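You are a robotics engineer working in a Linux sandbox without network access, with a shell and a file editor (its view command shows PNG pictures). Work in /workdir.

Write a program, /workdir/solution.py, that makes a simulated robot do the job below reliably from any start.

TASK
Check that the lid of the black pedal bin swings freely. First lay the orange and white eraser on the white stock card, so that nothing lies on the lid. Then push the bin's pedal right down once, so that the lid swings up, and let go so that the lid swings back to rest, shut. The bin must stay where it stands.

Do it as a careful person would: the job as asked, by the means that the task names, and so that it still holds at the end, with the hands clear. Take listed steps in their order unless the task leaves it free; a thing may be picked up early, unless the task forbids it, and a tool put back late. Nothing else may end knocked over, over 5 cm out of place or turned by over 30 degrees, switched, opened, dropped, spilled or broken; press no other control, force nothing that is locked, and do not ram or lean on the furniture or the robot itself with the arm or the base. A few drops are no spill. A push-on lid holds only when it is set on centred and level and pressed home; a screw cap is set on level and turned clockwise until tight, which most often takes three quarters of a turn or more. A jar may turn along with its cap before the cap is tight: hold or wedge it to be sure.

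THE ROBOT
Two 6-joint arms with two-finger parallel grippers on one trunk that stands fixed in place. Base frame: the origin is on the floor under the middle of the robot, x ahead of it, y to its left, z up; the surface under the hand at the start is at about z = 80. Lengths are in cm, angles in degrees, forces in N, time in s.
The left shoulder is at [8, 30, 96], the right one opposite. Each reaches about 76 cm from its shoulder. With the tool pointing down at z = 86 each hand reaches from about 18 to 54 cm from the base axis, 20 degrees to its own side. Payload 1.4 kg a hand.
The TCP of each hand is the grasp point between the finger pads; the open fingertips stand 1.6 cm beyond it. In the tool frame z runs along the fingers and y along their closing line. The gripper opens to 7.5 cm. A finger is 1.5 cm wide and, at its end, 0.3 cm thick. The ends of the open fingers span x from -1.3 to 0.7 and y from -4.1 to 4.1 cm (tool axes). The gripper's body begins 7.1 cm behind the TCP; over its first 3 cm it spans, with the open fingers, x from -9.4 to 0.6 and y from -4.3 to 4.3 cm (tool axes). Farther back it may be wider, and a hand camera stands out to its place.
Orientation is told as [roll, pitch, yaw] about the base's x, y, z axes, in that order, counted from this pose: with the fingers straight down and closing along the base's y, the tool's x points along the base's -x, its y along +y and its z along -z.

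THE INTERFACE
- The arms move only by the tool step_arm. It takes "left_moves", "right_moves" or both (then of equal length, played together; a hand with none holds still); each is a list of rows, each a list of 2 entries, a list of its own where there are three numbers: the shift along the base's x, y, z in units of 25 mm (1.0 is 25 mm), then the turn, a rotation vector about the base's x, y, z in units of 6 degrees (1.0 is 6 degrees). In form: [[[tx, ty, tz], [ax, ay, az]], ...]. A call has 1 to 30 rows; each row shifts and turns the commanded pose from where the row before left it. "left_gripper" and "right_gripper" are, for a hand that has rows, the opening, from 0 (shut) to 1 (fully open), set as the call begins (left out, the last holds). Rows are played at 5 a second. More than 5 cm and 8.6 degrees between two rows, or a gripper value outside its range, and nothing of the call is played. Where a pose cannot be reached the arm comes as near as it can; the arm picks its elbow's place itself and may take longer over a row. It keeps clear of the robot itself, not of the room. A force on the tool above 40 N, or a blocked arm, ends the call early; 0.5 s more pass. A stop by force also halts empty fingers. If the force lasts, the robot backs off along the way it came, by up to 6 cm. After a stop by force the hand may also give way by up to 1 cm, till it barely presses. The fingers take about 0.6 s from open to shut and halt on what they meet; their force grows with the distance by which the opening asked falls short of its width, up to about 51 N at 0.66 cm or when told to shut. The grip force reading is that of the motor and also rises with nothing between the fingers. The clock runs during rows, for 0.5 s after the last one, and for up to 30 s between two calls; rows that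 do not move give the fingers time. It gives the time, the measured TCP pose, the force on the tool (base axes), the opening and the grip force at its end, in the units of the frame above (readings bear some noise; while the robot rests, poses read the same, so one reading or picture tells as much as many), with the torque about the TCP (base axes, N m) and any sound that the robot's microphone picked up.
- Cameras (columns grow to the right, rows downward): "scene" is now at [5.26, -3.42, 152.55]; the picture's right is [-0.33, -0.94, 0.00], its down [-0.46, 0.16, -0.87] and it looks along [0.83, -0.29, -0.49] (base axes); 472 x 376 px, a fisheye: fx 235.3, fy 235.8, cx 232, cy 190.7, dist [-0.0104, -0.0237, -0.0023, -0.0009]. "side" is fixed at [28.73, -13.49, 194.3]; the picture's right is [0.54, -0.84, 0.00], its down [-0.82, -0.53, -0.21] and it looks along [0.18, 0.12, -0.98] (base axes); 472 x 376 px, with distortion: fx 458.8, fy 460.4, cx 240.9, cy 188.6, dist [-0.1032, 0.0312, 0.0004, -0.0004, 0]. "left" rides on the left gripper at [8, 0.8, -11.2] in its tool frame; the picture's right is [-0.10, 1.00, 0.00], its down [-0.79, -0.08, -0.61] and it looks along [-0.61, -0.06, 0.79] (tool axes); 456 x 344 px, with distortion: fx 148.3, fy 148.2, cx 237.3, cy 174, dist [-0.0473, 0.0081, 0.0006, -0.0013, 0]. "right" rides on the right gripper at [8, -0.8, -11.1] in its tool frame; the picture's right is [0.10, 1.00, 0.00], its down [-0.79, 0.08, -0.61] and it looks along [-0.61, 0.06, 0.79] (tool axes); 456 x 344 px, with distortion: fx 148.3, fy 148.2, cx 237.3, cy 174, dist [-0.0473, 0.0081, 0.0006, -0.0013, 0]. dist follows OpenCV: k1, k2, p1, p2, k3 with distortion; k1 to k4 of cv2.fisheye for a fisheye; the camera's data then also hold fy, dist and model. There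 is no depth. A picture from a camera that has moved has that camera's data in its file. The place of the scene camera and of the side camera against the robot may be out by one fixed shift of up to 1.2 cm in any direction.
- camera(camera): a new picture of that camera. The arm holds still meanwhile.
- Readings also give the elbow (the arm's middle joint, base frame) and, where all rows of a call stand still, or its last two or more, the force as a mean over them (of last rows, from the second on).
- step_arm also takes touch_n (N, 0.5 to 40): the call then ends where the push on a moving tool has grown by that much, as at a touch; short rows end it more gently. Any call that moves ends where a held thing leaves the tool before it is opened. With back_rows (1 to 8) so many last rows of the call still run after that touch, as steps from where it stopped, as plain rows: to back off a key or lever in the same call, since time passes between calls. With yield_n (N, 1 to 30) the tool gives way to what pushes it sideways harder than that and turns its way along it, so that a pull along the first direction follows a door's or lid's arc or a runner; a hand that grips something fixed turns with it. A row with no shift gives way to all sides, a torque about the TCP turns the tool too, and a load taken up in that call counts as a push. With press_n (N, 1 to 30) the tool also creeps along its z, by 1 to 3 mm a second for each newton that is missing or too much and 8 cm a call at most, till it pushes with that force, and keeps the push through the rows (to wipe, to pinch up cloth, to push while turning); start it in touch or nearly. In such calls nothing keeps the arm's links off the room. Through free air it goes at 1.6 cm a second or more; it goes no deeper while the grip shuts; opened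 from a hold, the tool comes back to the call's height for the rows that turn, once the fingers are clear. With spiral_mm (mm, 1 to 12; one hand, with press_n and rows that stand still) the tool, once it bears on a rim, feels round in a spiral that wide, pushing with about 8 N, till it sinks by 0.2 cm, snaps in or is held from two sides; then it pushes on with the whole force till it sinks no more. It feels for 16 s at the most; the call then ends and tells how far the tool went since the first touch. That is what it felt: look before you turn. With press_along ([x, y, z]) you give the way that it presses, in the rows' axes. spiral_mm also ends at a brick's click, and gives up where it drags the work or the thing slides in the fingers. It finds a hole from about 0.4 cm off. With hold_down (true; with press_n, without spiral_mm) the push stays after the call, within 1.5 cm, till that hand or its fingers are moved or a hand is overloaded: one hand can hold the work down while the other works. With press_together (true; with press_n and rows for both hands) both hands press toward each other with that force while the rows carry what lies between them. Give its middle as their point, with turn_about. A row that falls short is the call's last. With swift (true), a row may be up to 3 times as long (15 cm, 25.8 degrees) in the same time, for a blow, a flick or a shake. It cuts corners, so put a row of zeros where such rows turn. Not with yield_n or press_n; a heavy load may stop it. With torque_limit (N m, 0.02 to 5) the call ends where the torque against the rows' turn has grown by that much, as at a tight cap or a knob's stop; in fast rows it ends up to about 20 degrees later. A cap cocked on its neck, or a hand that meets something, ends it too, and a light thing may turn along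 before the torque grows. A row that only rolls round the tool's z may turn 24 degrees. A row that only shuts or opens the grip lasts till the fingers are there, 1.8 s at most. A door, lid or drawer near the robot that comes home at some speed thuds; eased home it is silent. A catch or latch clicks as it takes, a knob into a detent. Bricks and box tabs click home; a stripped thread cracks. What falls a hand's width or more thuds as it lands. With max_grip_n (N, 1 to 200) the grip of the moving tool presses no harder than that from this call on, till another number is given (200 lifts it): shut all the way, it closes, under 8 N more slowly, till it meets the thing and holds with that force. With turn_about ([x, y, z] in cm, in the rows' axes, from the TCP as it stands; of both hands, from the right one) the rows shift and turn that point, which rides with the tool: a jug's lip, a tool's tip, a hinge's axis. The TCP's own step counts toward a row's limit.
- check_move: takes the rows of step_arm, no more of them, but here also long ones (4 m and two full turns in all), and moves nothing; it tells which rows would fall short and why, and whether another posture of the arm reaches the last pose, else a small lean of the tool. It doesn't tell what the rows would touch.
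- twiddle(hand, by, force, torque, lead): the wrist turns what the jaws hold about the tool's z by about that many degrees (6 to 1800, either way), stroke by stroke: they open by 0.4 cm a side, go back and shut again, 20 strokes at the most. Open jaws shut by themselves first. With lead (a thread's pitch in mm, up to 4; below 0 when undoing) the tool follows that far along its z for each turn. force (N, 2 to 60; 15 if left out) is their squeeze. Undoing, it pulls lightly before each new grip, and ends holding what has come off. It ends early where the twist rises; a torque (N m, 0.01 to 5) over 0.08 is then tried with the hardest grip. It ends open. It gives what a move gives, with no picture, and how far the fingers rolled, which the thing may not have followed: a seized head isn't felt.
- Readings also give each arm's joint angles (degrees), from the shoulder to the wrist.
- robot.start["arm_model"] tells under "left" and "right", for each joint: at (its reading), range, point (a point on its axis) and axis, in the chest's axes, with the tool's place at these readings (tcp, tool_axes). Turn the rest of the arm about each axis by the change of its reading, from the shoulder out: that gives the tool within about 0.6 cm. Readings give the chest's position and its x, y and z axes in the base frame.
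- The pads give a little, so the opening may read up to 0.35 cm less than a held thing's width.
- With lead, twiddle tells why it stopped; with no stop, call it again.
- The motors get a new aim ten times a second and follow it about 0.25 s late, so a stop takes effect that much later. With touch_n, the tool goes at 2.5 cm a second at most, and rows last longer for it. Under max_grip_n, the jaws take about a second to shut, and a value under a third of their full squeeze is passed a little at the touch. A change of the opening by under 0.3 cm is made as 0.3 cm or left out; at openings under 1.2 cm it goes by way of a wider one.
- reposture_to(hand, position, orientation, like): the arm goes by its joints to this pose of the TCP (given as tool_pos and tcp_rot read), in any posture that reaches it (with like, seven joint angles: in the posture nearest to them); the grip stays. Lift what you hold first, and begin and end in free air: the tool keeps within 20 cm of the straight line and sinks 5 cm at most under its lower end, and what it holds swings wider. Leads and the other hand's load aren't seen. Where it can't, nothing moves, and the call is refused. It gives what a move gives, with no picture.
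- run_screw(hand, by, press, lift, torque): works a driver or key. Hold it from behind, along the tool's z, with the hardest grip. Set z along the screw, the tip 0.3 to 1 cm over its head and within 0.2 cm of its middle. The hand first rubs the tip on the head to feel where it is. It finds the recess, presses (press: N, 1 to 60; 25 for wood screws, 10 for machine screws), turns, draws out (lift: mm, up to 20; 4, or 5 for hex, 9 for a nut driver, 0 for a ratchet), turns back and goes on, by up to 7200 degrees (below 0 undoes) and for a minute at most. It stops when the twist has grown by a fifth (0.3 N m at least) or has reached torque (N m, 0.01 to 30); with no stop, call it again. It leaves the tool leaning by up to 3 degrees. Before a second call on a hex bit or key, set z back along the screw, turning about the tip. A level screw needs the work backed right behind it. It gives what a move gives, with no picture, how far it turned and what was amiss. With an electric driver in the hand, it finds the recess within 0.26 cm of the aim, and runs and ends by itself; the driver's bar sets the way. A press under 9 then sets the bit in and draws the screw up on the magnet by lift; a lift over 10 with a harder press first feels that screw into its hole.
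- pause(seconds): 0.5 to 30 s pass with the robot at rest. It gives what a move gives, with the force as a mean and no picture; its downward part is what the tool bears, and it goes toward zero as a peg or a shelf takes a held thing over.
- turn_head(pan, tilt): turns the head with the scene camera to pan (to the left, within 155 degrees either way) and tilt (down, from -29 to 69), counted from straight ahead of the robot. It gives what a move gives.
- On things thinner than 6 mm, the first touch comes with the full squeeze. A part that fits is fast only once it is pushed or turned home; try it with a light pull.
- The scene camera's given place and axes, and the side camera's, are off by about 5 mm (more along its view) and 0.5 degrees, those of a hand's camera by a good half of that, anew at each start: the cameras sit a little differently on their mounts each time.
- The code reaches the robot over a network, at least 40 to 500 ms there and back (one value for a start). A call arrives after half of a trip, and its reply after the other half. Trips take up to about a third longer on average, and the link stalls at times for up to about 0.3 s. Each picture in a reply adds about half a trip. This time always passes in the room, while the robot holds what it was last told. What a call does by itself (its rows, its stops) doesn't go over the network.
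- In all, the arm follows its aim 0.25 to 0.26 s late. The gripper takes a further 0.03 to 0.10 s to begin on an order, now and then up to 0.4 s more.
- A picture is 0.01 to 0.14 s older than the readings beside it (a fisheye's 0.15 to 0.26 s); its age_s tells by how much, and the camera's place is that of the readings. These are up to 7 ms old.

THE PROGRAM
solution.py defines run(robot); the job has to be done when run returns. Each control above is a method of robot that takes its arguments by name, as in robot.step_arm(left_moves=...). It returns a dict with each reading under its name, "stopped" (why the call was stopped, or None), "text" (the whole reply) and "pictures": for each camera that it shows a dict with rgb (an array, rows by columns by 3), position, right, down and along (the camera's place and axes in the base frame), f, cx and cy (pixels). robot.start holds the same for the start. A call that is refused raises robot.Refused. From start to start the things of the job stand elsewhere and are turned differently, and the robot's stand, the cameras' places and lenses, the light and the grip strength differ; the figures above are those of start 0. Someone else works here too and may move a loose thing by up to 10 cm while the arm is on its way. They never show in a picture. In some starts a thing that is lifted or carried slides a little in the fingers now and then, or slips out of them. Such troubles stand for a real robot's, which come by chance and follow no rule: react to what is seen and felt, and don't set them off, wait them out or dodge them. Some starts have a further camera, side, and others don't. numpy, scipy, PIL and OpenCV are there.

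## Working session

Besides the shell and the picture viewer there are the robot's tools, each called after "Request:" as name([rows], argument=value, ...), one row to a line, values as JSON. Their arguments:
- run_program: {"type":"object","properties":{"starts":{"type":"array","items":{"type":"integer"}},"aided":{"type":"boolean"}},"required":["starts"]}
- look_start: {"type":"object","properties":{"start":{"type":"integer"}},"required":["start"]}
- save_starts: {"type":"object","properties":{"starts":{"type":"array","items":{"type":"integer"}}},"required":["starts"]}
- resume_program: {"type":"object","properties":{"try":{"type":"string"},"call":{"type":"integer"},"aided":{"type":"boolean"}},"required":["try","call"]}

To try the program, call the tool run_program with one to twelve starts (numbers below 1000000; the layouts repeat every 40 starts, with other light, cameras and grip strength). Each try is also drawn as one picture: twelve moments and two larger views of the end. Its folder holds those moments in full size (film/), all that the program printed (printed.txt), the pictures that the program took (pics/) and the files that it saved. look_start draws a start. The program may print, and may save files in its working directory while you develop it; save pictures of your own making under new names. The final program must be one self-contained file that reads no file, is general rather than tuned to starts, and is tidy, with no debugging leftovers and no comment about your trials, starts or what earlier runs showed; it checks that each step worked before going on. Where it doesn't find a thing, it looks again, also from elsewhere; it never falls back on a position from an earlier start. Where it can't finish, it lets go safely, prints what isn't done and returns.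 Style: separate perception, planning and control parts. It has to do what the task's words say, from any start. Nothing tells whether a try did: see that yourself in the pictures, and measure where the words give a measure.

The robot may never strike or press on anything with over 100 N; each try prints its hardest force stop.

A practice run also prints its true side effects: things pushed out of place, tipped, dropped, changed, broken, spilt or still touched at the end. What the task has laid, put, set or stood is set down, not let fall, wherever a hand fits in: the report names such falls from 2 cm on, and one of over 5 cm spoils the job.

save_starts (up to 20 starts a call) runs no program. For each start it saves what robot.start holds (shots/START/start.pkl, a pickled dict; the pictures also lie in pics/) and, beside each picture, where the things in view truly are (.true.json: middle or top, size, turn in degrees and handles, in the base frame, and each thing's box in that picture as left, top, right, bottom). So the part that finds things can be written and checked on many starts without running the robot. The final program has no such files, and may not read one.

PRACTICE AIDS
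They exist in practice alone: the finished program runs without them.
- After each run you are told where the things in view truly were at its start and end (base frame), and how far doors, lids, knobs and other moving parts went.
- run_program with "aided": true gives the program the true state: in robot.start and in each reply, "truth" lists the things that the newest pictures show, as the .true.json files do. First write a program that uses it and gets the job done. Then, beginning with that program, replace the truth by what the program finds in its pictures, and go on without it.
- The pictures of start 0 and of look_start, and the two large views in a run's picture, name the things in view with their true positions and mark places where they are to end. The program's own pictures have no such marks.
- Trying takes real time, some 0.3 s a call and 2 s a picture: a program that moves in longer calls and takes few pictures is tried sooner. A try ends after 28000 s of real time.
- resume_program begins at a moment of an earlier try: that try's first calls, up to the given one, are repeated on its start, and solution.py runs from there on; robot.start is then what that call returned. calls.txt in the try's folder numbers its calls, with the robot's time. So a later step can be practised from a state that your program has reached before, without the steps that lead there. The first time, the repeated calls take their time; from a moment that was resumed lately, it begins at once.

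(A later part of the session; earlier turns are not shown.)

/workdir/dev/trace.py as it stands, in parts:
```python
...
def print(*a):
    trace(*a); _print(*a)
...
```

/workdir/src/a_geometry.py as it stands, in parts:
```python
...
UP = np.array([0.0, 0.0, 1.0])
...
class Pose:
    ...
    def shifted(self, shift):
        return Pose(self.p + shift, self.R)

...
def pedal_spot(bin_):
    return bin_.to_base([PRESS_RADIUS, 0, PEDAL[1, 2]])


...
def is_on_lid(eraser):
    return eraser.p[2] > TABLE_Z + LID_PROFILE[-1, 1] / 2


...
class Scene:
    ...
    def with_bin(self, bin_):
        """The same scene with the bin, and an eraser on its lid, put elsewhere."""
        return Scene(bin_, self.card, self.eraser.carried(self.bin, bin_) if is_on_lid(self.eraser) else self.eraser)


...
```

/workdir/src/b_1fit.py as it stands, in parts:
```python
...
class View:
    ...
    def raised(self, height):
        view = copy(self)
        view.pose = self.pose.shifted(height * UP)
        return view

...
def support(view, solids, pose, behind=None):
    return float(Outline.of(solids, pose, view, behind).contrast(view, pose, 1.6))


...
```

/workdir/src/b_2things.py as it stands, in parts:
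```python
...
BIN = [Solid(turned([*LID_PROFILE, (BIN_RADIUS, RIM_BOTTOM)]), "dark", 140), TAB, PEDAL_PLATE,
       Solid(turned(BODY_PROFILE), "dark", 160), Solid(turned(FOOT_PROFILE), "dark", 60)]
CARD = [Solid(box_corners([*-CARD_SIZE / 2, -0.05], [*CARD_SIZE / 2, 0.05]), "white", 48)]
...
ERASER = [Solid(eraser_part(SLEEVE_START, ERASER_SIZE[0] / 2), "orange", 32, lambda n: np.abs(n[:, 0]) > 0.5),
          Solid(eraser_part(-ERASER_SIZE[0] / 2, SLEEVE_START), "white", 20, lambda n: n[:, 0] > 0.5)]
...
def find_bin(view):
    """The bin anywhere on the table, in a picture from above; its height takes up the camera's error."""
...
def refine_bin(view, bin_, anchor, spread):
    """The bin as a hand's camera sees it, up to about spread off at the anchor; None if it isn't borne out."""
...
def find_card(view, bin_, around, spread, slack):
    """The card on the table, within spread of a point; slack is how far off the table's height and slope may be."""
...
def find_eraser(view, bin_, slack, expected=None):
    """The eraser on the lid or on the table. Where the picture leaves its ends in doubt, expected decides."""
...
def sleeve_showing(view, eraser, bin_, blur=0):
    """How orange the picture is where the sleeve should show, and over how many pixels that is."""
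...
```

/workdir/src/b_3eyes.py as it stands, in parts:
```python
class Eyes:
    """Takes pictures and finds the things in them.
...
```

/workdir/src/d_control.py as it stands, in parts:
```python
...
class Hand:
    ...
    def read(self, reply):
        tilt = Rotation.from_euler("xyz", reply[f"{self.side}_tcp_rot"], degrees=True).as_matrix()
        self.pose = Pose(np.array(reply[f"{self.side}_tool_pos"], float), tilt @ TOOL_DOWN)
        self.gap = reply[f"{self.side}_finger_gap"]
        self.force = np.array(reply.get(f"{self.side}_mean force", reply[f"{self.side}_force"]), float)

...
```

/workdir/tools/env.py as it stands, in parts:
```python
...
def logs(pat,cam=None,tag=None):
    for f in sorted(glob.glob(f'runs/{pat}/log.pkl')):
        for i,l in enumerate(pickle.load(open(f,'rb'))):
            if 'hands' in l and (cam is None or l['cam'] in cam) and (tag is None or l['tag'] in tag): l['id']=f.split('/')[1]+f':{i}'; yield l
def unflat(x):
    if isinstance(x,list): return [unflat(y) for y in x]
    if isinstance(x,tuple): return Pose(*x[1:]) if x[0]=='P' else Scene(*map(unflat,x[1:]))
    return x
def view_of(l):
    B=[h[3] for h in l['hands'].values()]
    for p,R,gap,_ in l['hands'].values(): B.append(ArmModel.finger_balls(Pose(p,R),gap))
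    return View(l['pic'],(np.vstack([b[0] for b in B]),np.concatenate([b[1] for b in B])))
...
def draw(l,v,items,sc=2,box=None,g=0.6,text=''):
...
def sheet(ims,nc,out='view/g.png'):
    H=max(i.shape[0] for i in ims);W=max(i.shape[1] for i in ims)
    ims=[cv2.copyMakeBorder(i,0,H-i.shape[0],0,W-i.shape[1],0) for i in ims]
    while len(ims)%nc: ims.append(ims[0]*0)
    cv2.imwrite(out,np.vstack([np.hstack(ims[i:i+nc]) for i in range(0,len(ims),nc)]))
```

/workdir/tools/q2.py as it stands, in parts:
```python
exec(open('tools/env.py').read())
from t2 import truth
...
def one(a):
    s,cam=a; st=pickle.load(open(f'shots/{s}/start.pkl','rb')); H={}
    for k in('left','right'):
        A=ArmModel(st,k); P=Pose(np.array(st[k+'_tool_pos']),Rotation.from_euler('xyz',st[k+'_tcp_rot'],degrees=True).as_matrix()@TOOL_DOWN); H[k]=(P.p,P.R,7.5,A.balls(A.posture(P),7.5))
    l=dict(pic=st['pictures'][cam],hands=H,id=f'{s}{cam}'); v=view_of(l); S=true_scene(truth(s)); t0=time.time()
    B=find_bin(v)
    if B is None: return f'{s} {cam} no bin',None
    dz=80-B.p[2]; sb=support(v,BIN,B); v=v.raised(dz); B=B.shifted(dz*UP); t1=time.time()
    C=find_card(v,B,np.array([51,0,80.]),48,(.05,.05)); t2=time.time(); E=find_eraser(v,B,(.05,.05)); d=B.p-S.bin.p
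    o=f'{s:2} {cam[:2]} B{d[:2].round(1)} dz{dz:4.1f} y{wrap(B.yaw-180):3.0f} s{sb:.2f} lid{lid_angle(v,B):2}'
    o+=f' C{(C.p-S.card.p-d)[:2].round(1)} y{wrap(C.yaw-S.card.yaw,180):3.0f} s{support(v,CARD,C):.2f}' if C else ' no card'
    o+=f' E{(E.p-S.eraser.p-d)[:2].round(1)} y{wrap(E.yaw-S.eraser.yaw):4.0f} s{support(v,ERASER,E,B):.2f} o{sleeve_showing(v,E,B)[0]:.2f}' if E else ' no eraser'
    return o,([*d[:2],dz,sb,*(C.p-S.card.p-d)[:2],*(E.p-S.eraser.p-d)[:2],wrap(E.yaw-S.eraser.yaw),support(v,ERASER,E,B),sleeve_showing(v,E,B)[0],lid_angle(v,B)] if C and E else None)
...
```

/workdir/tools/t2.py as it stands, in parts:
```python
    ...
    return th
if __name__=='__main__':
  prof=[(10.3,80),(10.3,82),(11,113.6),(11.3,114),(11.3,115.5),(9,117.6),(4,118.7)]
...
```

```bash
cd /workdir; sed 's/  */ /g; s/np.float64//' runs/009_start4/trace.txt | cut -c1-175;  echo; sed 's/  */ /g; s/np.float64//' runs/009_start1/trace.txt | cut -c1-175
```

```text
 8.0 survey bin [ 54.3 -11. 80. ] y180 card [56.4 18.1 80. ] y-8 er [ 54. -12.9 119.4] y104 E[54.7, -12.1, 119.4] y-77.0 t4
 8.0 choose_grasp left c2.4 h-40 l83 s-1.1 W [ 52.5 -10.6 119.6] skew 36
 14.2 look_at_eraser bin turn [ 0.2 -0.9 1. ] er [ 55. -12.8 121.6] y106 E[54.7, -12.1, 119.4] y-77.0 t4
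 20.2 rise gap 7.5 E[54.7, -12.1, 119.4] y-77.0 t4
Trying again: the eraser isn't where it was.
 24.4 survey bin [ 54.2 -11. 80. ] y180 card [56.4 18. 80. ] y-8 er [ 54. -12.9 119.4] y104 E[54.7, -12.1, 119.4] y-77.0 t4
 24.4 choose_grasp right c1.7 h14 l62 s1.0 L [ 53.8 -13. 120. ] skew -90
 30.1 look_at_eraser bin turn [ 0.2 3.1 -0.1] er [ 55.8 -11.7 118.6] y103 E[54.7, -12.1, 119.4] y-77.0 t4
 32.9 look_at_eraser bin turn [ 0.5 3.4 -0.1] er [ 55.6 -12.2 119.2] y102 E[54.7, -12.1, 119.4] y-77.0 t4
 46.3 land -0.28 free -0.6 [ 55.29 -12.43 119.37] lag[ 0.1 0. -0.1] F[-4. -1. -4.] gap 7.5 E[54.7, -12.1, 119.4] y-77.0 t4
 49.1 grip (0.0,) gap 6.29 E[54.5, -12.1, 119.4] y-77.0 t4
 49.1 close_on right c1.9 h22 l68 s1.0 L [ 55.3 -12.4 119.6]
 52.0 rise gap 6.29 E[48.5, -14.6, 125.8] y-77.0 t4
 64.3 grip (0.0, 5) gap 6.32 E[42.3, 14.5, 85.5] y-47.0 t24
 74.0 land 0.26 free 0.7 [43.24 14.6 81.78] lag[0.2 0.5 1.3] F[-1. -0. 2.] gap 6.29 E[42.7, 14.5, 81.4] y-46.0 t23
 76.4 grip (1.0,) gap 7.5 E[42.5, 14.2, 80.6] y-49.0 t0
 79.0 rise gap 7.5 E[42.5, 14.2, 80.6] y-49.0 t0
 79.0 release_on h50 l42 c1.2 [42.9 14.3 81.5] E[42.5, 14.2, 80.6] y-49.0 t0
 84.2 survey bin [ 54.3 -11. 80. ] y-180 card [56.5 18.1 80. ] y-8 er [41.5 13.5 80.6] y135 E[42.5, 14.2, 80.6] y-49.0 t0
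 84.2 choose_grasp left c0.1 h-45 l36 s0.8 W [41.7 13.3 81.6] skew 0
 88.8 look_at_eraser bin turn [-0. 0. 0.] er [43.4 13.2 80.7] y129 E[42.5, 14.2, 80.6] y-49.0 t0
 90.8 look_at_eraser bin turn [-0. 0. 0.] er [43. 13.4 80.8] y129 E[42.5, 14.2, 80.6] y-49.0 t0
 105.4 land 0.67 free 0.5 [43.63 13.09 82.47] lag[ 0.2 -0.1 1.1] F[-5. 1. 8.] gap 7.47 E[42.5, 14.2, 80.6] y-49.0 t0
 110.2 grip (0.0,) gap 2.11 E[43.2, 14.8, 80.6] y-51.0 t0
 110.2 close_on left c0.1 h-51 l36 s0.8 W [43.2 13.2 81.8]
 112.8 rise gap 2.11 E[42.8, 14.9, 86.7] y-50.0 t1
 115.4 look_at_card card [54.2 19.4 80.6] y171 E[56.0, 18.0, 84.4] y-12.0 t51
 117.6 look_at_card card [58. 18.8 80.9] y171 E[53.6, 19.4, 83.7] y-11.0 t50
 119.7 look_at_card card [58. 18.8 80.7] y171 E[57.4, 18.8, 85.0] y-11.0 t51
 124.0 grip (0.0, 5) gap 2.14 E[57.4, 18.9, 82.4] y-11.0 t36
 !! 125.4 stopped in row 3 (left hand): the held thing left the tool; the commanded pose is now the measured one None []
 127.8 rise gap 0.0 E[57.3, 18.8, 80.7] y-14.0 t0
Trying again: the left arm stopped: stopped in row 3 (left hand): the held thing left the tool; the commanded pose is now the measured one.
 130.8 survey bin [ 54.3 -11. 80. ] y180 card [56.5 18. 80. ] y-8 er [56.2 18.3 80.6] y179 E[57.3, 18.8, 80.7] y-14.0 t0
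 136.7 look_at_pedal [ 40.4 -11.5 86.1] turn [-1.4 -1.8 -3.1]
 !! 138.8 None None ['left hand out of reach, approached as far as the arm can: row 3 (row 3: the arm would meet the other arm; short by 0.8 cm and 1.0 degrees)']
Trying again: the left arm stopped: out of reach.
 144.3 survey bin [ 54.3 -11. 80. ] y180 card [56.5 18. 80. ] y-8 er [56.2 18.2 80.6] y179 E[57.3, 18.8, 80.7] y-14.0 t0
 150.3 look_at_pedal [ 40.4 -11.6 85.7] turn [-2.1 -2.7 -2.6]
 155.3 look_at_pedal [ 40.6 -11.2 85.6] turn [-1.8 -3.1 -2.5]
 167.2 land 0.06 free -0.5 [ 39.96 -11.16 87.11] lag[-0. 0.1 0.1] F[ 1. -3. 5.] gap 0.0 E[57.3, 18.8, 80.7] y-14.0 t0
 !! 187.0 None click []
 189.9 press 2.90 [ 39.87 -11.28 84.21] lag[-0.1 0. 5.2] F[-6. 2. 17.] gap 0.0 pedal 6.5
 189.9 lid_angle 66
 !! 200.7 None thud []
 206.6 lid_angle 0
 206.6 survey bin [ 54.3 -11. 80. ] y180 card [56.5 18. 80. ] y-8 er [56.2 18.2 80.6] y179 E[57.3, 18.8, 80.7] y-14.0 t0
Done: the eraser lies on the card, and the lid swung up and fell shut again.
time 206.6 calls 94

 7.2 survey bin [ 55.8 -10.2 80. ] y-180 card [37.1 18.2 80. ] y40 er [ 56.1 -12.5 119.4] y-107 E[55.2, -12.3, 119.4] y71.0 t4
 7.2 choose_grasp right c1.0 h64 l77 s0.8 W [ 55.9 -13.1 119.6] skew -9
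 13.1 look_at_eraser bin turn [-2.8 4.8 -1.5] er [ 56.3 -10.3 117.6] y-109 E[55.2, -12.3, 119.4] y71.0 t4
 15.3 look_at_eraser bin turn [-2.8 5.1 -1.4] er [ 56.3 -11.6 118.1] y-108 E[55.2, -12.3, 119.4] y71.0 t4
 23.7 land 0.27 free -0.4 [ 55.96 -12.32 118.56] lag[-0.1 0.1 0.2] F[-8. 0. -5.] gap 7.51 E[55.2, -12.3, 119.4] y71.0 t4
 28.6 grip (0.0,) gap 2.15 E[54.7, -12.1, 119.5] y65.0 t4
 28.6 close_on right c1.1 h63 l80 s0.8 W [ 56.1 -12.3 118.3]
 31.2 rise gap 2.15 E[48.4, -14.1, 125.9] y65.0 t4
 37.3 look_at_card card [37.9 17.1 79.1] y37 E[31.6, 11.3, 91.1] y59.0 t32
 41.7 grip (0.0, 5) gap 2.17 E[37.4, 18.2, 86.2] y58.0 t32
 49.7 land 1.52 free 0.2 [38.58 18.14 82.16] lag[0.6 0.8 0.7] F[-3. -4. 1.] gap 2.17 E[37.8, 18.8, 82.0] y58.0 t28
 52.1 grip (0.6893333333333334,) gap 5.16 E[37.7, 18.5, 80.7] y58.0 t0
 54.8 rise gap 5.16 E[37.7, 18.5, 80.7] y58.0 t0
 54.8 release_on h56 l42 c1.4 [37.9 17.1 80.6] E[37.7, 18.5, 80.7] y58.0 t0
 59.0 survey bin [ 55.8 -10.2 80. ] y180 card [37.1 18.2 80. ] y40 er [37.9 18.3 80.6] y-122 E[37.7, 18.5, 80.7] y58.0 t0
 64.6 look_at_pedal [ 39.9 -10.8 85.6] turn [-1.4 1.2 -1.8]
 66.6 look_at_pedal [ 40. -10.5 85.6] turn [-1.3 1. -1.9]
 76.8 land -0.63 free 0.2 [ 39.81 -10.87 86.51] lag[ 0.1 -0.2 0.7] F[ 0. -2. 2.] gap 0.0 E[37.7, 18.5, 80.7] y58.0 t0
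 !! 93.9 None click []
 96.4 press 2.96 [ 39.71 -11.02 83.55] lag[-0. -0.3 5.7] F[-5. 1. 17.] gap 0.0 pedal 6.5
 96.4 lid_angle 66
 !! 107.3 None thud []
 112.7 lid_angle 0
 112.7 survey bin [ 55.8 -10.2 80. ] y180 card [37.1 18.2 80. ] y40 er [37.9 18.3 80.6] y-123 E[37.7, 18.5, 80.7] y58.0 t0
Done: the eraser lies on the card, and the lid swung up and fell shut again.
time 112.7 calls 56
```

```bash
cd /workdir; cat > tools/re.py <<'EOF'
EOF
rm tools/re.py; cat > tools/replay.py <<'EOF'
exec(open('tools/env.py').read())
R,G,Bl,Y=(0,0,255),(0,255,0),(255,128,0),(0,255,255)
def replay(l):
    v=view_of(l); a=unflat(l['args']); tag=l['tag']; it=[]; txt=''
    if tag=='look_at_eraser' and l['cam']!='scene':
        S,sp=a
        if is_on_lid(S.eraser):
            B=refine_bin(v,S.bin,S.eraser.p,sp); it=[(BIN,B,R)]
            if B:
                S2=S.with_bin(B); pu,ar=sleeve_showing(v,S2.eraser,B,4); it.append((ERASER,S2.eraser,G)); txt=f's{support(v,BIN,B):.2f} pur{pu:.2f} area{ar:.0f} d{(S2.eraser.p-S.eraser.p).round(1)}'
        else:
            E=find_eraser(v,S.bin,Eyes.HAND_SLACK,S.eraser); it=[(ERASER,E,G)]; txt=E and f's{support(v,ERASER,E):.2f} {E.p.round(1)}'
    elif tag=='look_at_card':
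        S=a[0]; C=find_card(v,S.bin,S.card.p,13,Eyes.HAND_SLACK if l['cam']!='scene' else Eyes.HEAD_SLACK); it=[(CARD,C,R)]; txt=C and f's{support(v,CARD,C):.2f} {C.p.round(1)}'
    elif tag=='look_at_pedal':
        B=refine_bin(v,a[0],pedal_spot(a[0]),a[1]); it=[(BIN,B,R)]; txt=B and f's{support(v,BIN,B):.2f} {pedal_spot(B).round(1)}'
    elif tag=='survey':
        B=find_bin(v)
        if B:
            v=v.raised(80-B.p[2]); B=B.shifted((80-B.p[2])*UP); E=find_eraser(v,B,Eyes.HEAD_SLACK,a[0] if a else None); C=find_card(v,B,np.array([51,0,80.]),48,Eyes.HEAD_SLACK)
            it=[(CARD,C,R),(ERASER,E,G)]; txt=E and f's{support(v,ERASER,E,B):.2f}'
    return v,it,l['id']+' '+str(txt)
if __name__=='__main__':
    ims=[]
    for spec in sys.argv[1:]:
        run,*idx=spec.split(':'); L=list(logs(run))
        if not idx: print(run,' '.join(f"{i}{l['cam'][0]}.{l['tag'].split('_')[-1][:4]}" for i,l in enumerate(L))); continue
        for i in idx:
            l=L[int(i)]; v,it,txt=replay(l); print(txt)
            ims.append(draw(l,v,it,1.3,(0,0,456,250),text=txt) if l['cam']!='scene' else draw(l,v,it,2.6,(110,125,338,250),text=txt))
    if ims: sheet(ims,3)
EOF
python3 tools/replay.py 009_start4 009_start1;  python3 tools/replay.py 009_start4:1:2:9:10:11:12 009_start1:1:2:3
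```

```text
009_start4 0s.surv 1l.eras 2l.eras 3s.surv 4r.eras 5r.eras 6s.surv 7l.eras 8l.eras 9l.card 10l.card 11l.card 12s.surv 13l.peda 14s.surv 15l.peda 16l.peda 17s.angl 18s.angl 19s.surv
009_start1 0s.surv 1r.eras 2r.eras 3s.eras 4r.card 5s.surv 6l.peda 7l.peda 8s.angl 9s.angl 10s.surv
009_start4:1 s0.60 pur0.91 area111 d[1.2 0.3 2.1]
009_start4:2 s0.44 pur0.01 area200 d[ 0.2  0.9 -1.1]
009_start4:9 s0.64 [54.2 19.4 80.6]
009_start4:10 s0.95 [58.  18.8 80.9]
009_start4:11 s0.91 [58.  18.8 80.7]
009_start4:12 s0.67
009_start1:1 s0.52 pur0.78 area130 d[ 0.4  2.2 -1.6]
009_start1:2 s0.59 pur0.00 area0 d[-0.  -1.3  0.5]
009_start1:3 
```

View /workdir/view/g.png

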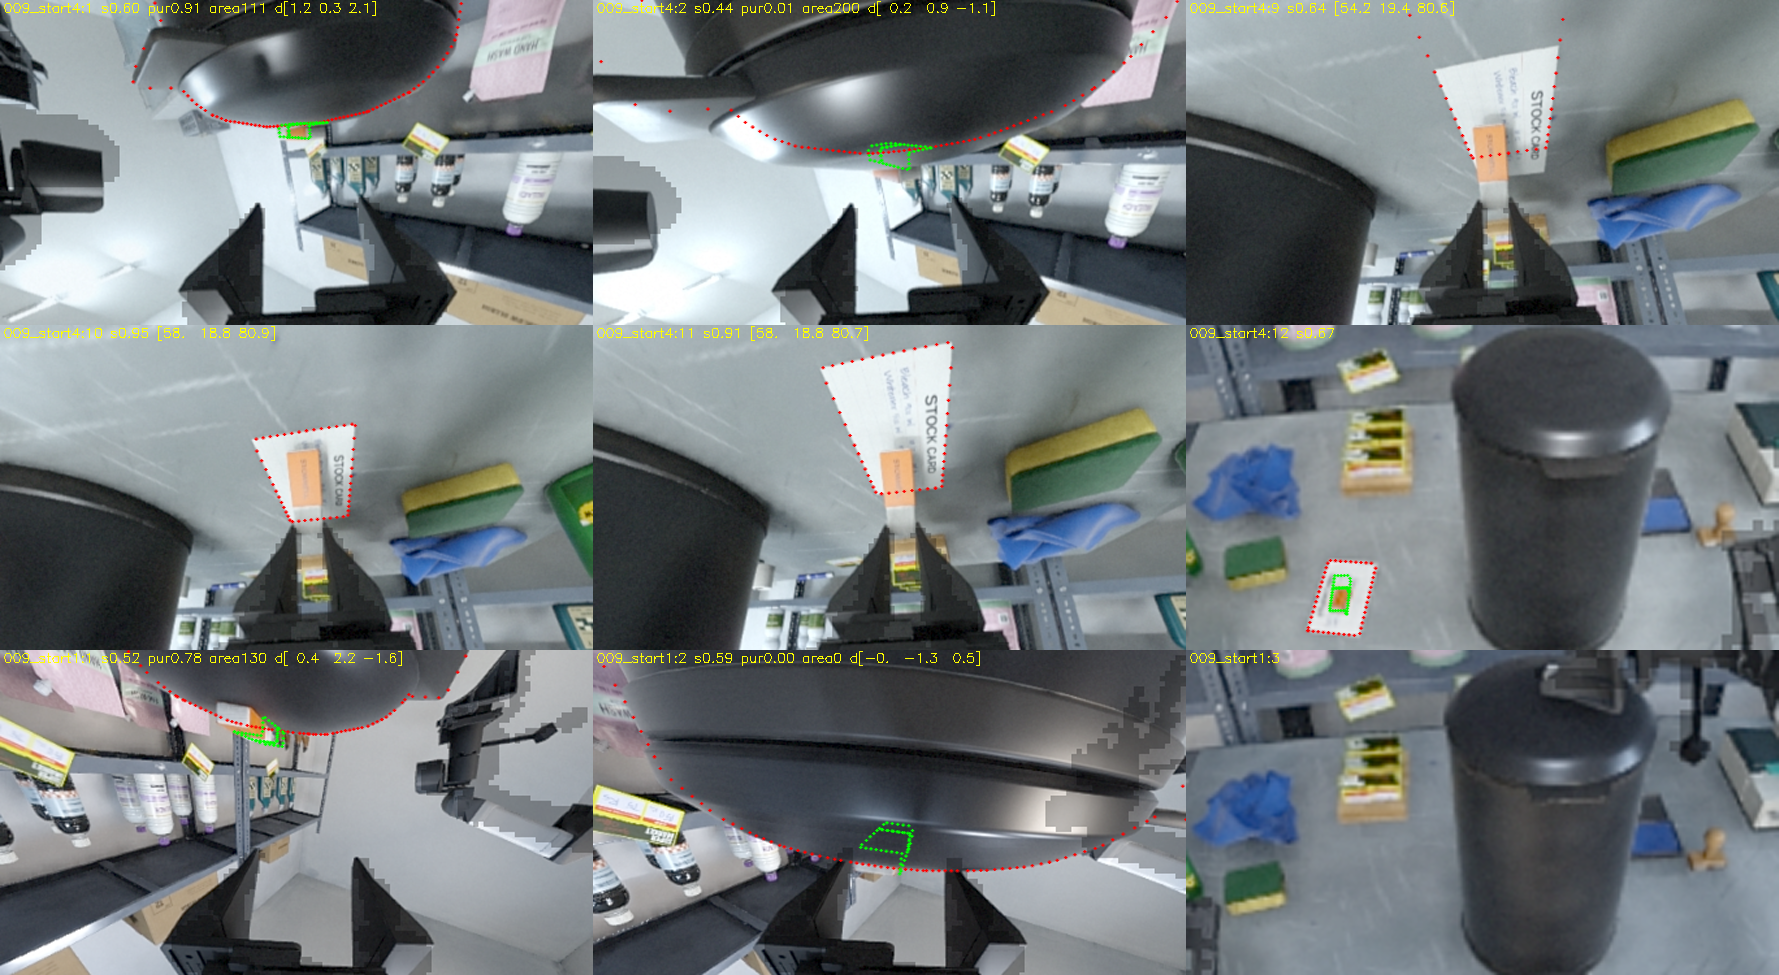

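```bash
cd /workdir; ls; wc -l src/*; cat src/a_geometry.py src/b_1fit.py
```

```text
dev
pics
runs
shots
solution.py
src
start0
tools
view
  152 src/a_geometry.py
  228 src/b_1fit.py
  147 src/b_2things.py
   93 src/b_3eyes.py
  155 src/c_planning.py
  202 src/c_planning2.py
   98 src/d_control.py
  284 src/e_job.py
 1359 total
"""Lay the eraser on the stock card, then work the pedal bin's lid once by its pedal.

Parts: models of the things, perception, planning, control, and the job itself.
Lengths are in cm, angles in degrees and forces in N, all in the robot's base frame.
"""
import heapq
from copy import copy
from dataclasses import dataclass, replace
from itertools import islice, product

import cv2
import numpy as np
from scipy import ndimage
from scipy.spatial import ConvexHull
from scipy.spatial.transform import Rotation

# ======================================================================================
# Models of the things
# ======================================================================================

UP = np.array([0.0, 0.0, 1.0])
TABLE_Z = 80.0
CARD_SIZE = np.array([12.7, 7.6])
ERASER_SIZE = np.array([6.2, 2.2, 1.2])
SLEEVE_LENGTH = 3.95

# The bin's own frame: origin under its middle, x out through the pedal.
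BIN_RADIUS = 11.0
LID_PROFILE = np.array([(0.0, 38.95), (5.0, 38.6), (8.5, 37.55), (9.6, 36.9), (10.4, 36.1), (11.0, 35.1)])
RIM_BOTTOM = 32.9
BODY_PROFILE = [(10.4, 1.0), (10.8, 33.0)]
FOOT_PROFILE = [(10.9, 0.0), (10.9, 1.3)]
HINGE = np.array([-11.0, 0.0, 34.9])
LID_TAB = np.array([(10.5, -3.3, 34.75), (13.15, 3.3, 35.35)])
PEDAL = np.array([(11.3, -4.3, 3.4), (15.9, 4.3, 4.4)])
PEDAL_TRAVEL = 2.3
PRESS_RADIUS = 14.4


def unit(v):
    return v / np.linalg.norm(v, axis=-1, keepdims=True)


def wrap(angle, period=360.0):
    return (angle + period / 2) % period - period / 2


def turn_by(rotvec):
    return Rotation.from_rotvec(rotvec, degrees=True).as_matrix()


def turn_between(start, end):
    return Rotation.from_matrix(end @ start.T).as_rotvec(degrees=True)


def level(heading):
    return np.array([np.cos(np.radians(heading)), np.sin(np.radians(heading)), 0.0])


def heading_of(v):
    return float(np.degrees(np.arctan2(v[1], v[0])))


def joined(groups):
    """Joins groups of arrays, such as the centres and radii of balls, part by part."""
    return tuple(np.concatenate(parts) for parts in zip(*groups))


def box_corners(low, high):
    return np.array(list(product(*zip(low, high))), float)


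@dataclass(frozen=True)
class Pose:
    """A frame: its origin p and its axes as the columns of R."""
    p: np.ndarray
    R: np.ndarray

    def to_base(self, points):
        return np.asarray(points, float) @ self.R.T + self.p

    def to_local(self, points):
        return (np.asarray(points, float) - self.p) @ self.R

    def shifted(self, shift):
        return Pose(self.p + shift, self.R)

    def carried(self, old, new):
        """This frame, riding along with another that goes from old to new."""
        return Pose(new.to_base(old.to_local(self.p)), new.R @ old.R.T @ self.R)

    def toward(self, other, part):
        return Pose(self.p + part * (other.p - self.p),
                    turn_by(part * turn_between(self.R, other.R)) @ self.R)

    @property
    def yaw(self):
        return heading_of(self.R[:, 0])


def upright(point, yaw):
    return Pose(np.array(point, float), turn_by(yaw * UP))


def tilt_to(normal):
    return Rotation.align_vectors([normal], [UP])[0].as_matrix()


def lid_height(bin_, point):
    radius = np.hypot(*(point - bin_.p)[:2])
    return bin_.p[2] + float(np.interp(radius, *LID_PROFILE.T))


def pedal_spot(bin_):
    return bin_.to_base([PRESS_RADIUS, 0, PEDAL[1, 2]])


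def eraser_on_table(point, yaw):
    return upright([point[0], point[1], TABLE_Z + ERASER_SIZE[2] / 2], yaw)


def eraser_on_lid(bin_, point, yaw):
    slope = [lid_height(bin_, point - step) - lid_height(bin_, point + step) for step in np.eye(3)[:2]]
    normal = unit(np.array([*slope, 2.0]))
    centre = np.array([point[0], point[1], lid_height(bin_, point) + ERASER_SIZE[2] / 2])
    return Pose(centre, tilt_to(normal) @ turn_by(yaw * UP))


def is_on_lid(eraser):
    return eraser.p[2] > TABLE_Z + LID_PROFILE[-1, 1] / 2


def margin_on_card(eraser, card):
    """How far inside the card's edges the eraser's outermost corner lies."""
    corners = card.to_local(eraser.to_base(box_corners(-ERASER_SIZE / 2, ERASER_SIZE / 2)))
    return float((CARD_SIZE / 2 - np.abs(corners[:, :2])).min())


@dataclass(frozen=True)
class Scene:
    """Where the things are. The eraser's x axis points to its orange end."""
    bin: Pose
    card: Pose
    eraser: Pose

    def with_bin(self, bin_):
        """The same scene with the bin, and an eraser on its lid, put elsewhere."""
        return Scene(bin_, self.card, self.eraser.carried(self.bin, bin_) if is_on_lid(self.eraser) else self.eraser)


class Setback(Exception):
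    """A step didn't work out."""


# ======================================================================================
# Perception
# ======================================================================================

WIDEST_RAY = 1.15
EDGE_WEIGHT = 0.5


class View:
    """One picture with its camera.

    Its layers tell how dark, white and orange each pixel is, and how large a clear step is there.
    """

    def __init__(self, picture, arm_balls):
        left, _, right = np.linalg.svd(np.array([picture[axis] for axis in ("right", "down", "along")]).T)
        self.pose = Pose(np.array(picture["position"], float), left @ right)
        self.focal = np.array([picture["f"], picture.get("fy", picture["f"])])
        self.centre = np.array([picture["cx"], picture["cy"]])
        self.fisheye = picture.get("model") == "fisheye"
        self.dist = np.zeros(5)
        self.dist[:len(picture.get("dist", []))] = picture.get("dist", [])
        rgb = cv2.GaussianBlur(np.asarray(picture["rgb"], np.float32), (0, 0), 0.6)
        red, green, blue = rgb.transpose(2, 0, 1)
        grey, white = rgb.mean(axis=2), rgb.min(axis=2)
        self.orange = np.clip(np.minimum((red - green) / 0.42, (green - blue) / 0.35), 0, None)
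        self.purity = self.orange / (red + 15)
        self.layers = {"dark": (-grey, (cv2.GaussianBlur(grey, (0, 0), 5) + 12) / 3),
                       "white": (white, (cv2.GaussianBlur(white, (0, 0), 5) + 40) / 6),
                       "orange": (self.orange, np.full_like(grey, 70))}
        self.open = self.uncovered(*arm_balls)

    def raised(self, height):
        view = copy(self)
        view.pose = self.pose.shifted(height * UP)
        return view

    def scale_at(self, point):
        """Pixels to the cm."""
        return self.focal[0] / np.linalg.norm(point - self.pose.p)

    def uncovered(self, centres, radii, step=4):
        """1 where no part of an arm shows, else 0."""
        rows, columns = self.orange.shape
        grid = np.stack(np.meshgrid(np.arange(0, columns, step), np.arange(0, rows, step)), axis=-1)
        offsets = centres - self.pose.p
        distances = np.linalg.norm(offsets, axis=1)
        apart = distances > radii + 1.5
        edge = np.sqrt(distances[apart] ** 2 - radii[apart] ** 2)
        covered = (self.rays(grid + (step - 1) / 2) @ offsets[apart].T > edge).any(axis=-1)
        return np.kron(~covered, np.ones((step, step), np.float32))[:rows, :columns]

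    def bend(self, angle):
        """How far from the picture's middle, in focal lengths, a ray at this angle to the axis shows."""
        k = self.dist
        if self.fisheye:
            return angle * np.polyval([*k[3::-1], 1], angle ** 2)
        return np.tan(angle) * np.polyval([k[4], k[1], k[0], 1], np.tan(angle) ** 2)

    def project(self, points):
        local = self.pose.to_local(points)
        aside = np.hypot(local[..., 0], local[..., 1]) + 1e-9
        angle = np.minimum(np.arctan2(aside, local[..., 2]), WIDEST_RAY)
        return self.centre + self.focal * local[..., :2] * (self.bend(angle) / aside)[..., None]

    def rays(self, pixels):
        flat = (np.asarray(pixels, float) - self.centre) / self.focal
        aside = np.linalg.norm(flat, axis=-1, keepdims=True) + 1e-9
        angles = np.linspace(0, WIDEST_RAY, 400)
        angle = np.interp(aside, self.bend(angles), angles)
        return np.concatenate([flat / aside * np.sin(angle), np.cos(angle)], axis=-1) @ self.pose.R.T

    def at_height(self, pixel, z):
        ray = self.rays(pixel)
        return self.pose.p + ray * (z - self.pose.p[2]) / min(ray[2], -0.02)

    @staticmethod
    def sample(layer, pixels):
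        return ndimage.map_coordinates(layer, [pixels[..., 1], pixels[..., 0]], order=1, mode="nearest")

    def shows(self, pixels):
        inside = ((pixels > 2) & (pixels < np.array(self.orange.shape[::-1]) - 3)).all(axis=-1)
        within_lens = np.linalg.norm((pixels - self.centre) / self.focal, axis=-1) < self.bend(WIDEST_RAY) - 0.03
        return inside & within_lens & (self.sample(self.open, pixels) > 0.5)


class Solid:
    """A convex shape that stands out in one layer of a picture, but for any faces left out."""

    def __init__(self, corners, layer, samples, left_out=None):
        hull = ConvexHull(corners)
        self.layer, self.samples, self.planes = layer, samples, hull.equations
        self.triangles, self.neighbours = hull.points[hull.simplices], hull.neighbors.copy()
        sides = np.diff(self.triangles, axis=1)
        clockwise = (np.cross(sides[:, 0], sides[:, 1]) * self.planes[:, :3]).sum(1) < 0
        self.triangles[clockwise] = self.triangles[clockwise, ::-1]
        self.neighbours[clockwise] = self.neighbours[clockwise, ::-1]
        self.counted = ~left_out(self.planes[:, :3]) if left_out else np.ones(len(self.planes), bool)

    def outline(self, eye):
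        """Points spread evenly round the shape as seen from the eye, and the outline's way at each."""
        facing = (self.planes[:, :3] @ eye + self.planes[:, 3] > 0) & self.counted
        face, corner = np.nonzero(facing[:, None] & ~facing[self.neighbours])
        if not len(face):
            return np.zeros((0, 3)), np.zeros((0, 3))
        starts, ends = self.triangles[face, (corner + 1) % 3], self.triangles[face, (corner + 2) % 3]
        lengths = np.linalg.norm(unit(ends - eye) - unit(starts - eye), axis=1) + 1e-9
        passed = np.cumsum(lengths)
        marks = (np.arange(self.samples) + 0.5) / self.samples * passed[-1]
        edge = np.searchsorted(passed, marks)
        way = (ends - starts)[edge]
        return ends[edge] - way * ((passed[edge] - marks) / lengths[edge])[:, None], unit(way)

    def hides(self, eye, points, reach=1.0):
        """Which of the lines from the eye to the points, drawn out by reach, meet the shape."""
        height = self.planes[:, :3] @ eye + self.planes[:, 3]
        approach = (eye - points) @ self.planes[:, :3].T
        crossing = height / np.where(approach == 0, 1e-9, approach)
        enters = np.where(approach >= 0, crossing, 0).max(axis=1, initial=0)
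        return enters < np.where(approach < 0, crossing, reach).min(axis=1, initial=reach)


@dataclass(frozen=True)
class Outline:
    """Points on a thing's outline in its own frame, the way along it, and the layer that shows each."""
    points: np.ndarray
    ways: np.ndarray
    layers: np.ndarray

    @staticmethod
    def of(solids, pose, view, behind=None):
        """Solids of one layer merge where they overlap; behind is a bin that may hide the thing."""
        eye, parts = pose.to_local(view.pose.p), []
        for solid in solids:
            points, ways = solid.outline(eye)
            keep = np.ones(len(points), bool)
            for other in solids:
                if other is not solid and other.layer == solid.layer:
                    keep &= ~other.hides(eye, points, reach=1e3)
            for other in BIN if behind else ():
                keep &= ~other.hides(behind.to_local(view.pose.p), behind.to_local(pose.to_base(points) + 0.25 * UP))
            parts.append((points[keep], ways[keep], np.full(keep.sum(), solid.layer)))
        return Outline(*joined(parts))

    def in_picture(self, view, pose, shifts=np.zeros(3)):
        """The points' pixels and outward normals, with the thing at the pose, shifted in many ways at once."""
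        points = pose.to_base(self.points) + shifts[..., None, :]
        pixels = view.project(points)
        along = unit(view.project(points + 0.05 * self.ways @ pose.R.T) - pixels + 1e-12)
        return pixels, along[..., ::-1] * [-1, 1]

    def steps(self, view, pixels, normals, width):
        """How much more each point's layer shows just inside than just outside, in clear steps."""
        steps = np.zeros(pixels.shape[:-1])
        for name in set(self.layers):
            mine = self.layers == name
            values, clear_step = view.layers[name]
            here, out = pixels[..., mine, :], width * normals[..., mine, :]
            step = view.sample(values, here - out) - view.sample(values, here + out)
            steps[..., mine] = step / view.sample(clear_step, here)
        return steps

    def nearest_edges(self, view, pixels, normals, reach):
        """How far out along each normal the picture's edge lies, and how far that is to be trusted."""
        shares = np.linspace(-1, 1, 61)[:, None]
        offsets, each = shares * reach, np.arange(len(pixels))
        probes = pixels + offsets[..., None] * normals
        steps = self.steps(view, probes, normals, 1.0) * view.shows(probes)
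        best = (np.sqrt(np.clip(steps, 0, None)) * (1 - 0.3 * shares ** 2)).argmax(axis=0)
        crest = np.clip(steps - 0.6 * steps[best, each], 0, None) * (np.abs(offsets - offsets[best, each]) < 2)
        trust = np.clip(steps[best, each] / 0.4 - 0.25, 0, 1) * view.shows(pixels)
        return (crest * offsets).sum(0) / (crest.sum(0) + 1e-9), trust

    def contrast(self, view, pose, width, shifts=np.zeros(3)):
        """From 0 to 1: how well the picture bears out the outline. Parts not in view count a little."""
        pixels, normals = self.in_picture(view, pose, shifts)
        steps = np.clip(self.steps(view, pixels, normals, width), -0.5, 1)
        shown = view.shows(pixels)
        return (steps * shown).sum(-1) / (shown.sum(-1) + 0.15 * (~shown).sum(-1) + 1e-9)


def fit(view, solids, pose, slack, anchor=None, behind=None):
    """Moves a thing till its outline lies on edges of the picture, which are sought ever closer by.

    slack holds how far it may be off along and about x, y and z, turning about the anchor.
    """
    anchor, slack = pose.p if anchor is None else anchor, np.array(slack, float)

    def moved(change):
        turn = turn_by(change[3:] * slack[3:])
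        return Pose(anchor + turn @ (pose.p - anchor) + change[:3] * slack[:3], turn @ pose.R)

    change = np.zeros(6)
    for share in (1.0, 0.7, 0.45, 0.3, 0.15, 0.08):
        outline = Outline.of(solids, moved(change), view, behind)
        if not len(outline.points):
            break
        pixels, normals = outline.in_picture(view, moved(change))
        slopes = np.array([((outline.in_picture(view, moved(change + 0.01 * axis))[0] - pixels) * normals).sum(1)
                           for axis in np.eye(6)]).T / 0.01
        reach = np.clip(share * np.linalg.norm(slopes, axis=1), 2.0, 36.0)
        misses, trust = outline.nearest_edges(view, pixels, normals, reach)
        step = np.zeros(6)
        for tolerance in (1.0, 0.6, 0.4, 0.4):
            weights = EDGE_WEIGHT * trust / (1 + ((misses - slopes @ step) / (tolerance * reach)) ** 2) ** 2
            weighted = slopes.T * weights / (1 + (0.2 * reach) ** 2)
            step = np.linalg.solve(weighted @ slopes + np.eye(6), weighted @ misses - change)
        change += step
    return moved(change)


def support(view, solids, pose, behind=None):
    return float(Outline.of(solids, pose, view, behind).contrast(view, pose, 1.6))


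def grid(*axes):
    return np.array(list(product(*axes)), float)


def peaks(scores, places, count, apart):
    """The indices of the best scores whose places lie apart."""
    scores, found = scores.copy(), []
    while len(found) < count and scores.max() > 0:
        found.append(int(scores.argmax()))
        scores[np.linalg.norm(places - places[found[-1]], axis=1) < apart] = 0
    return found
```

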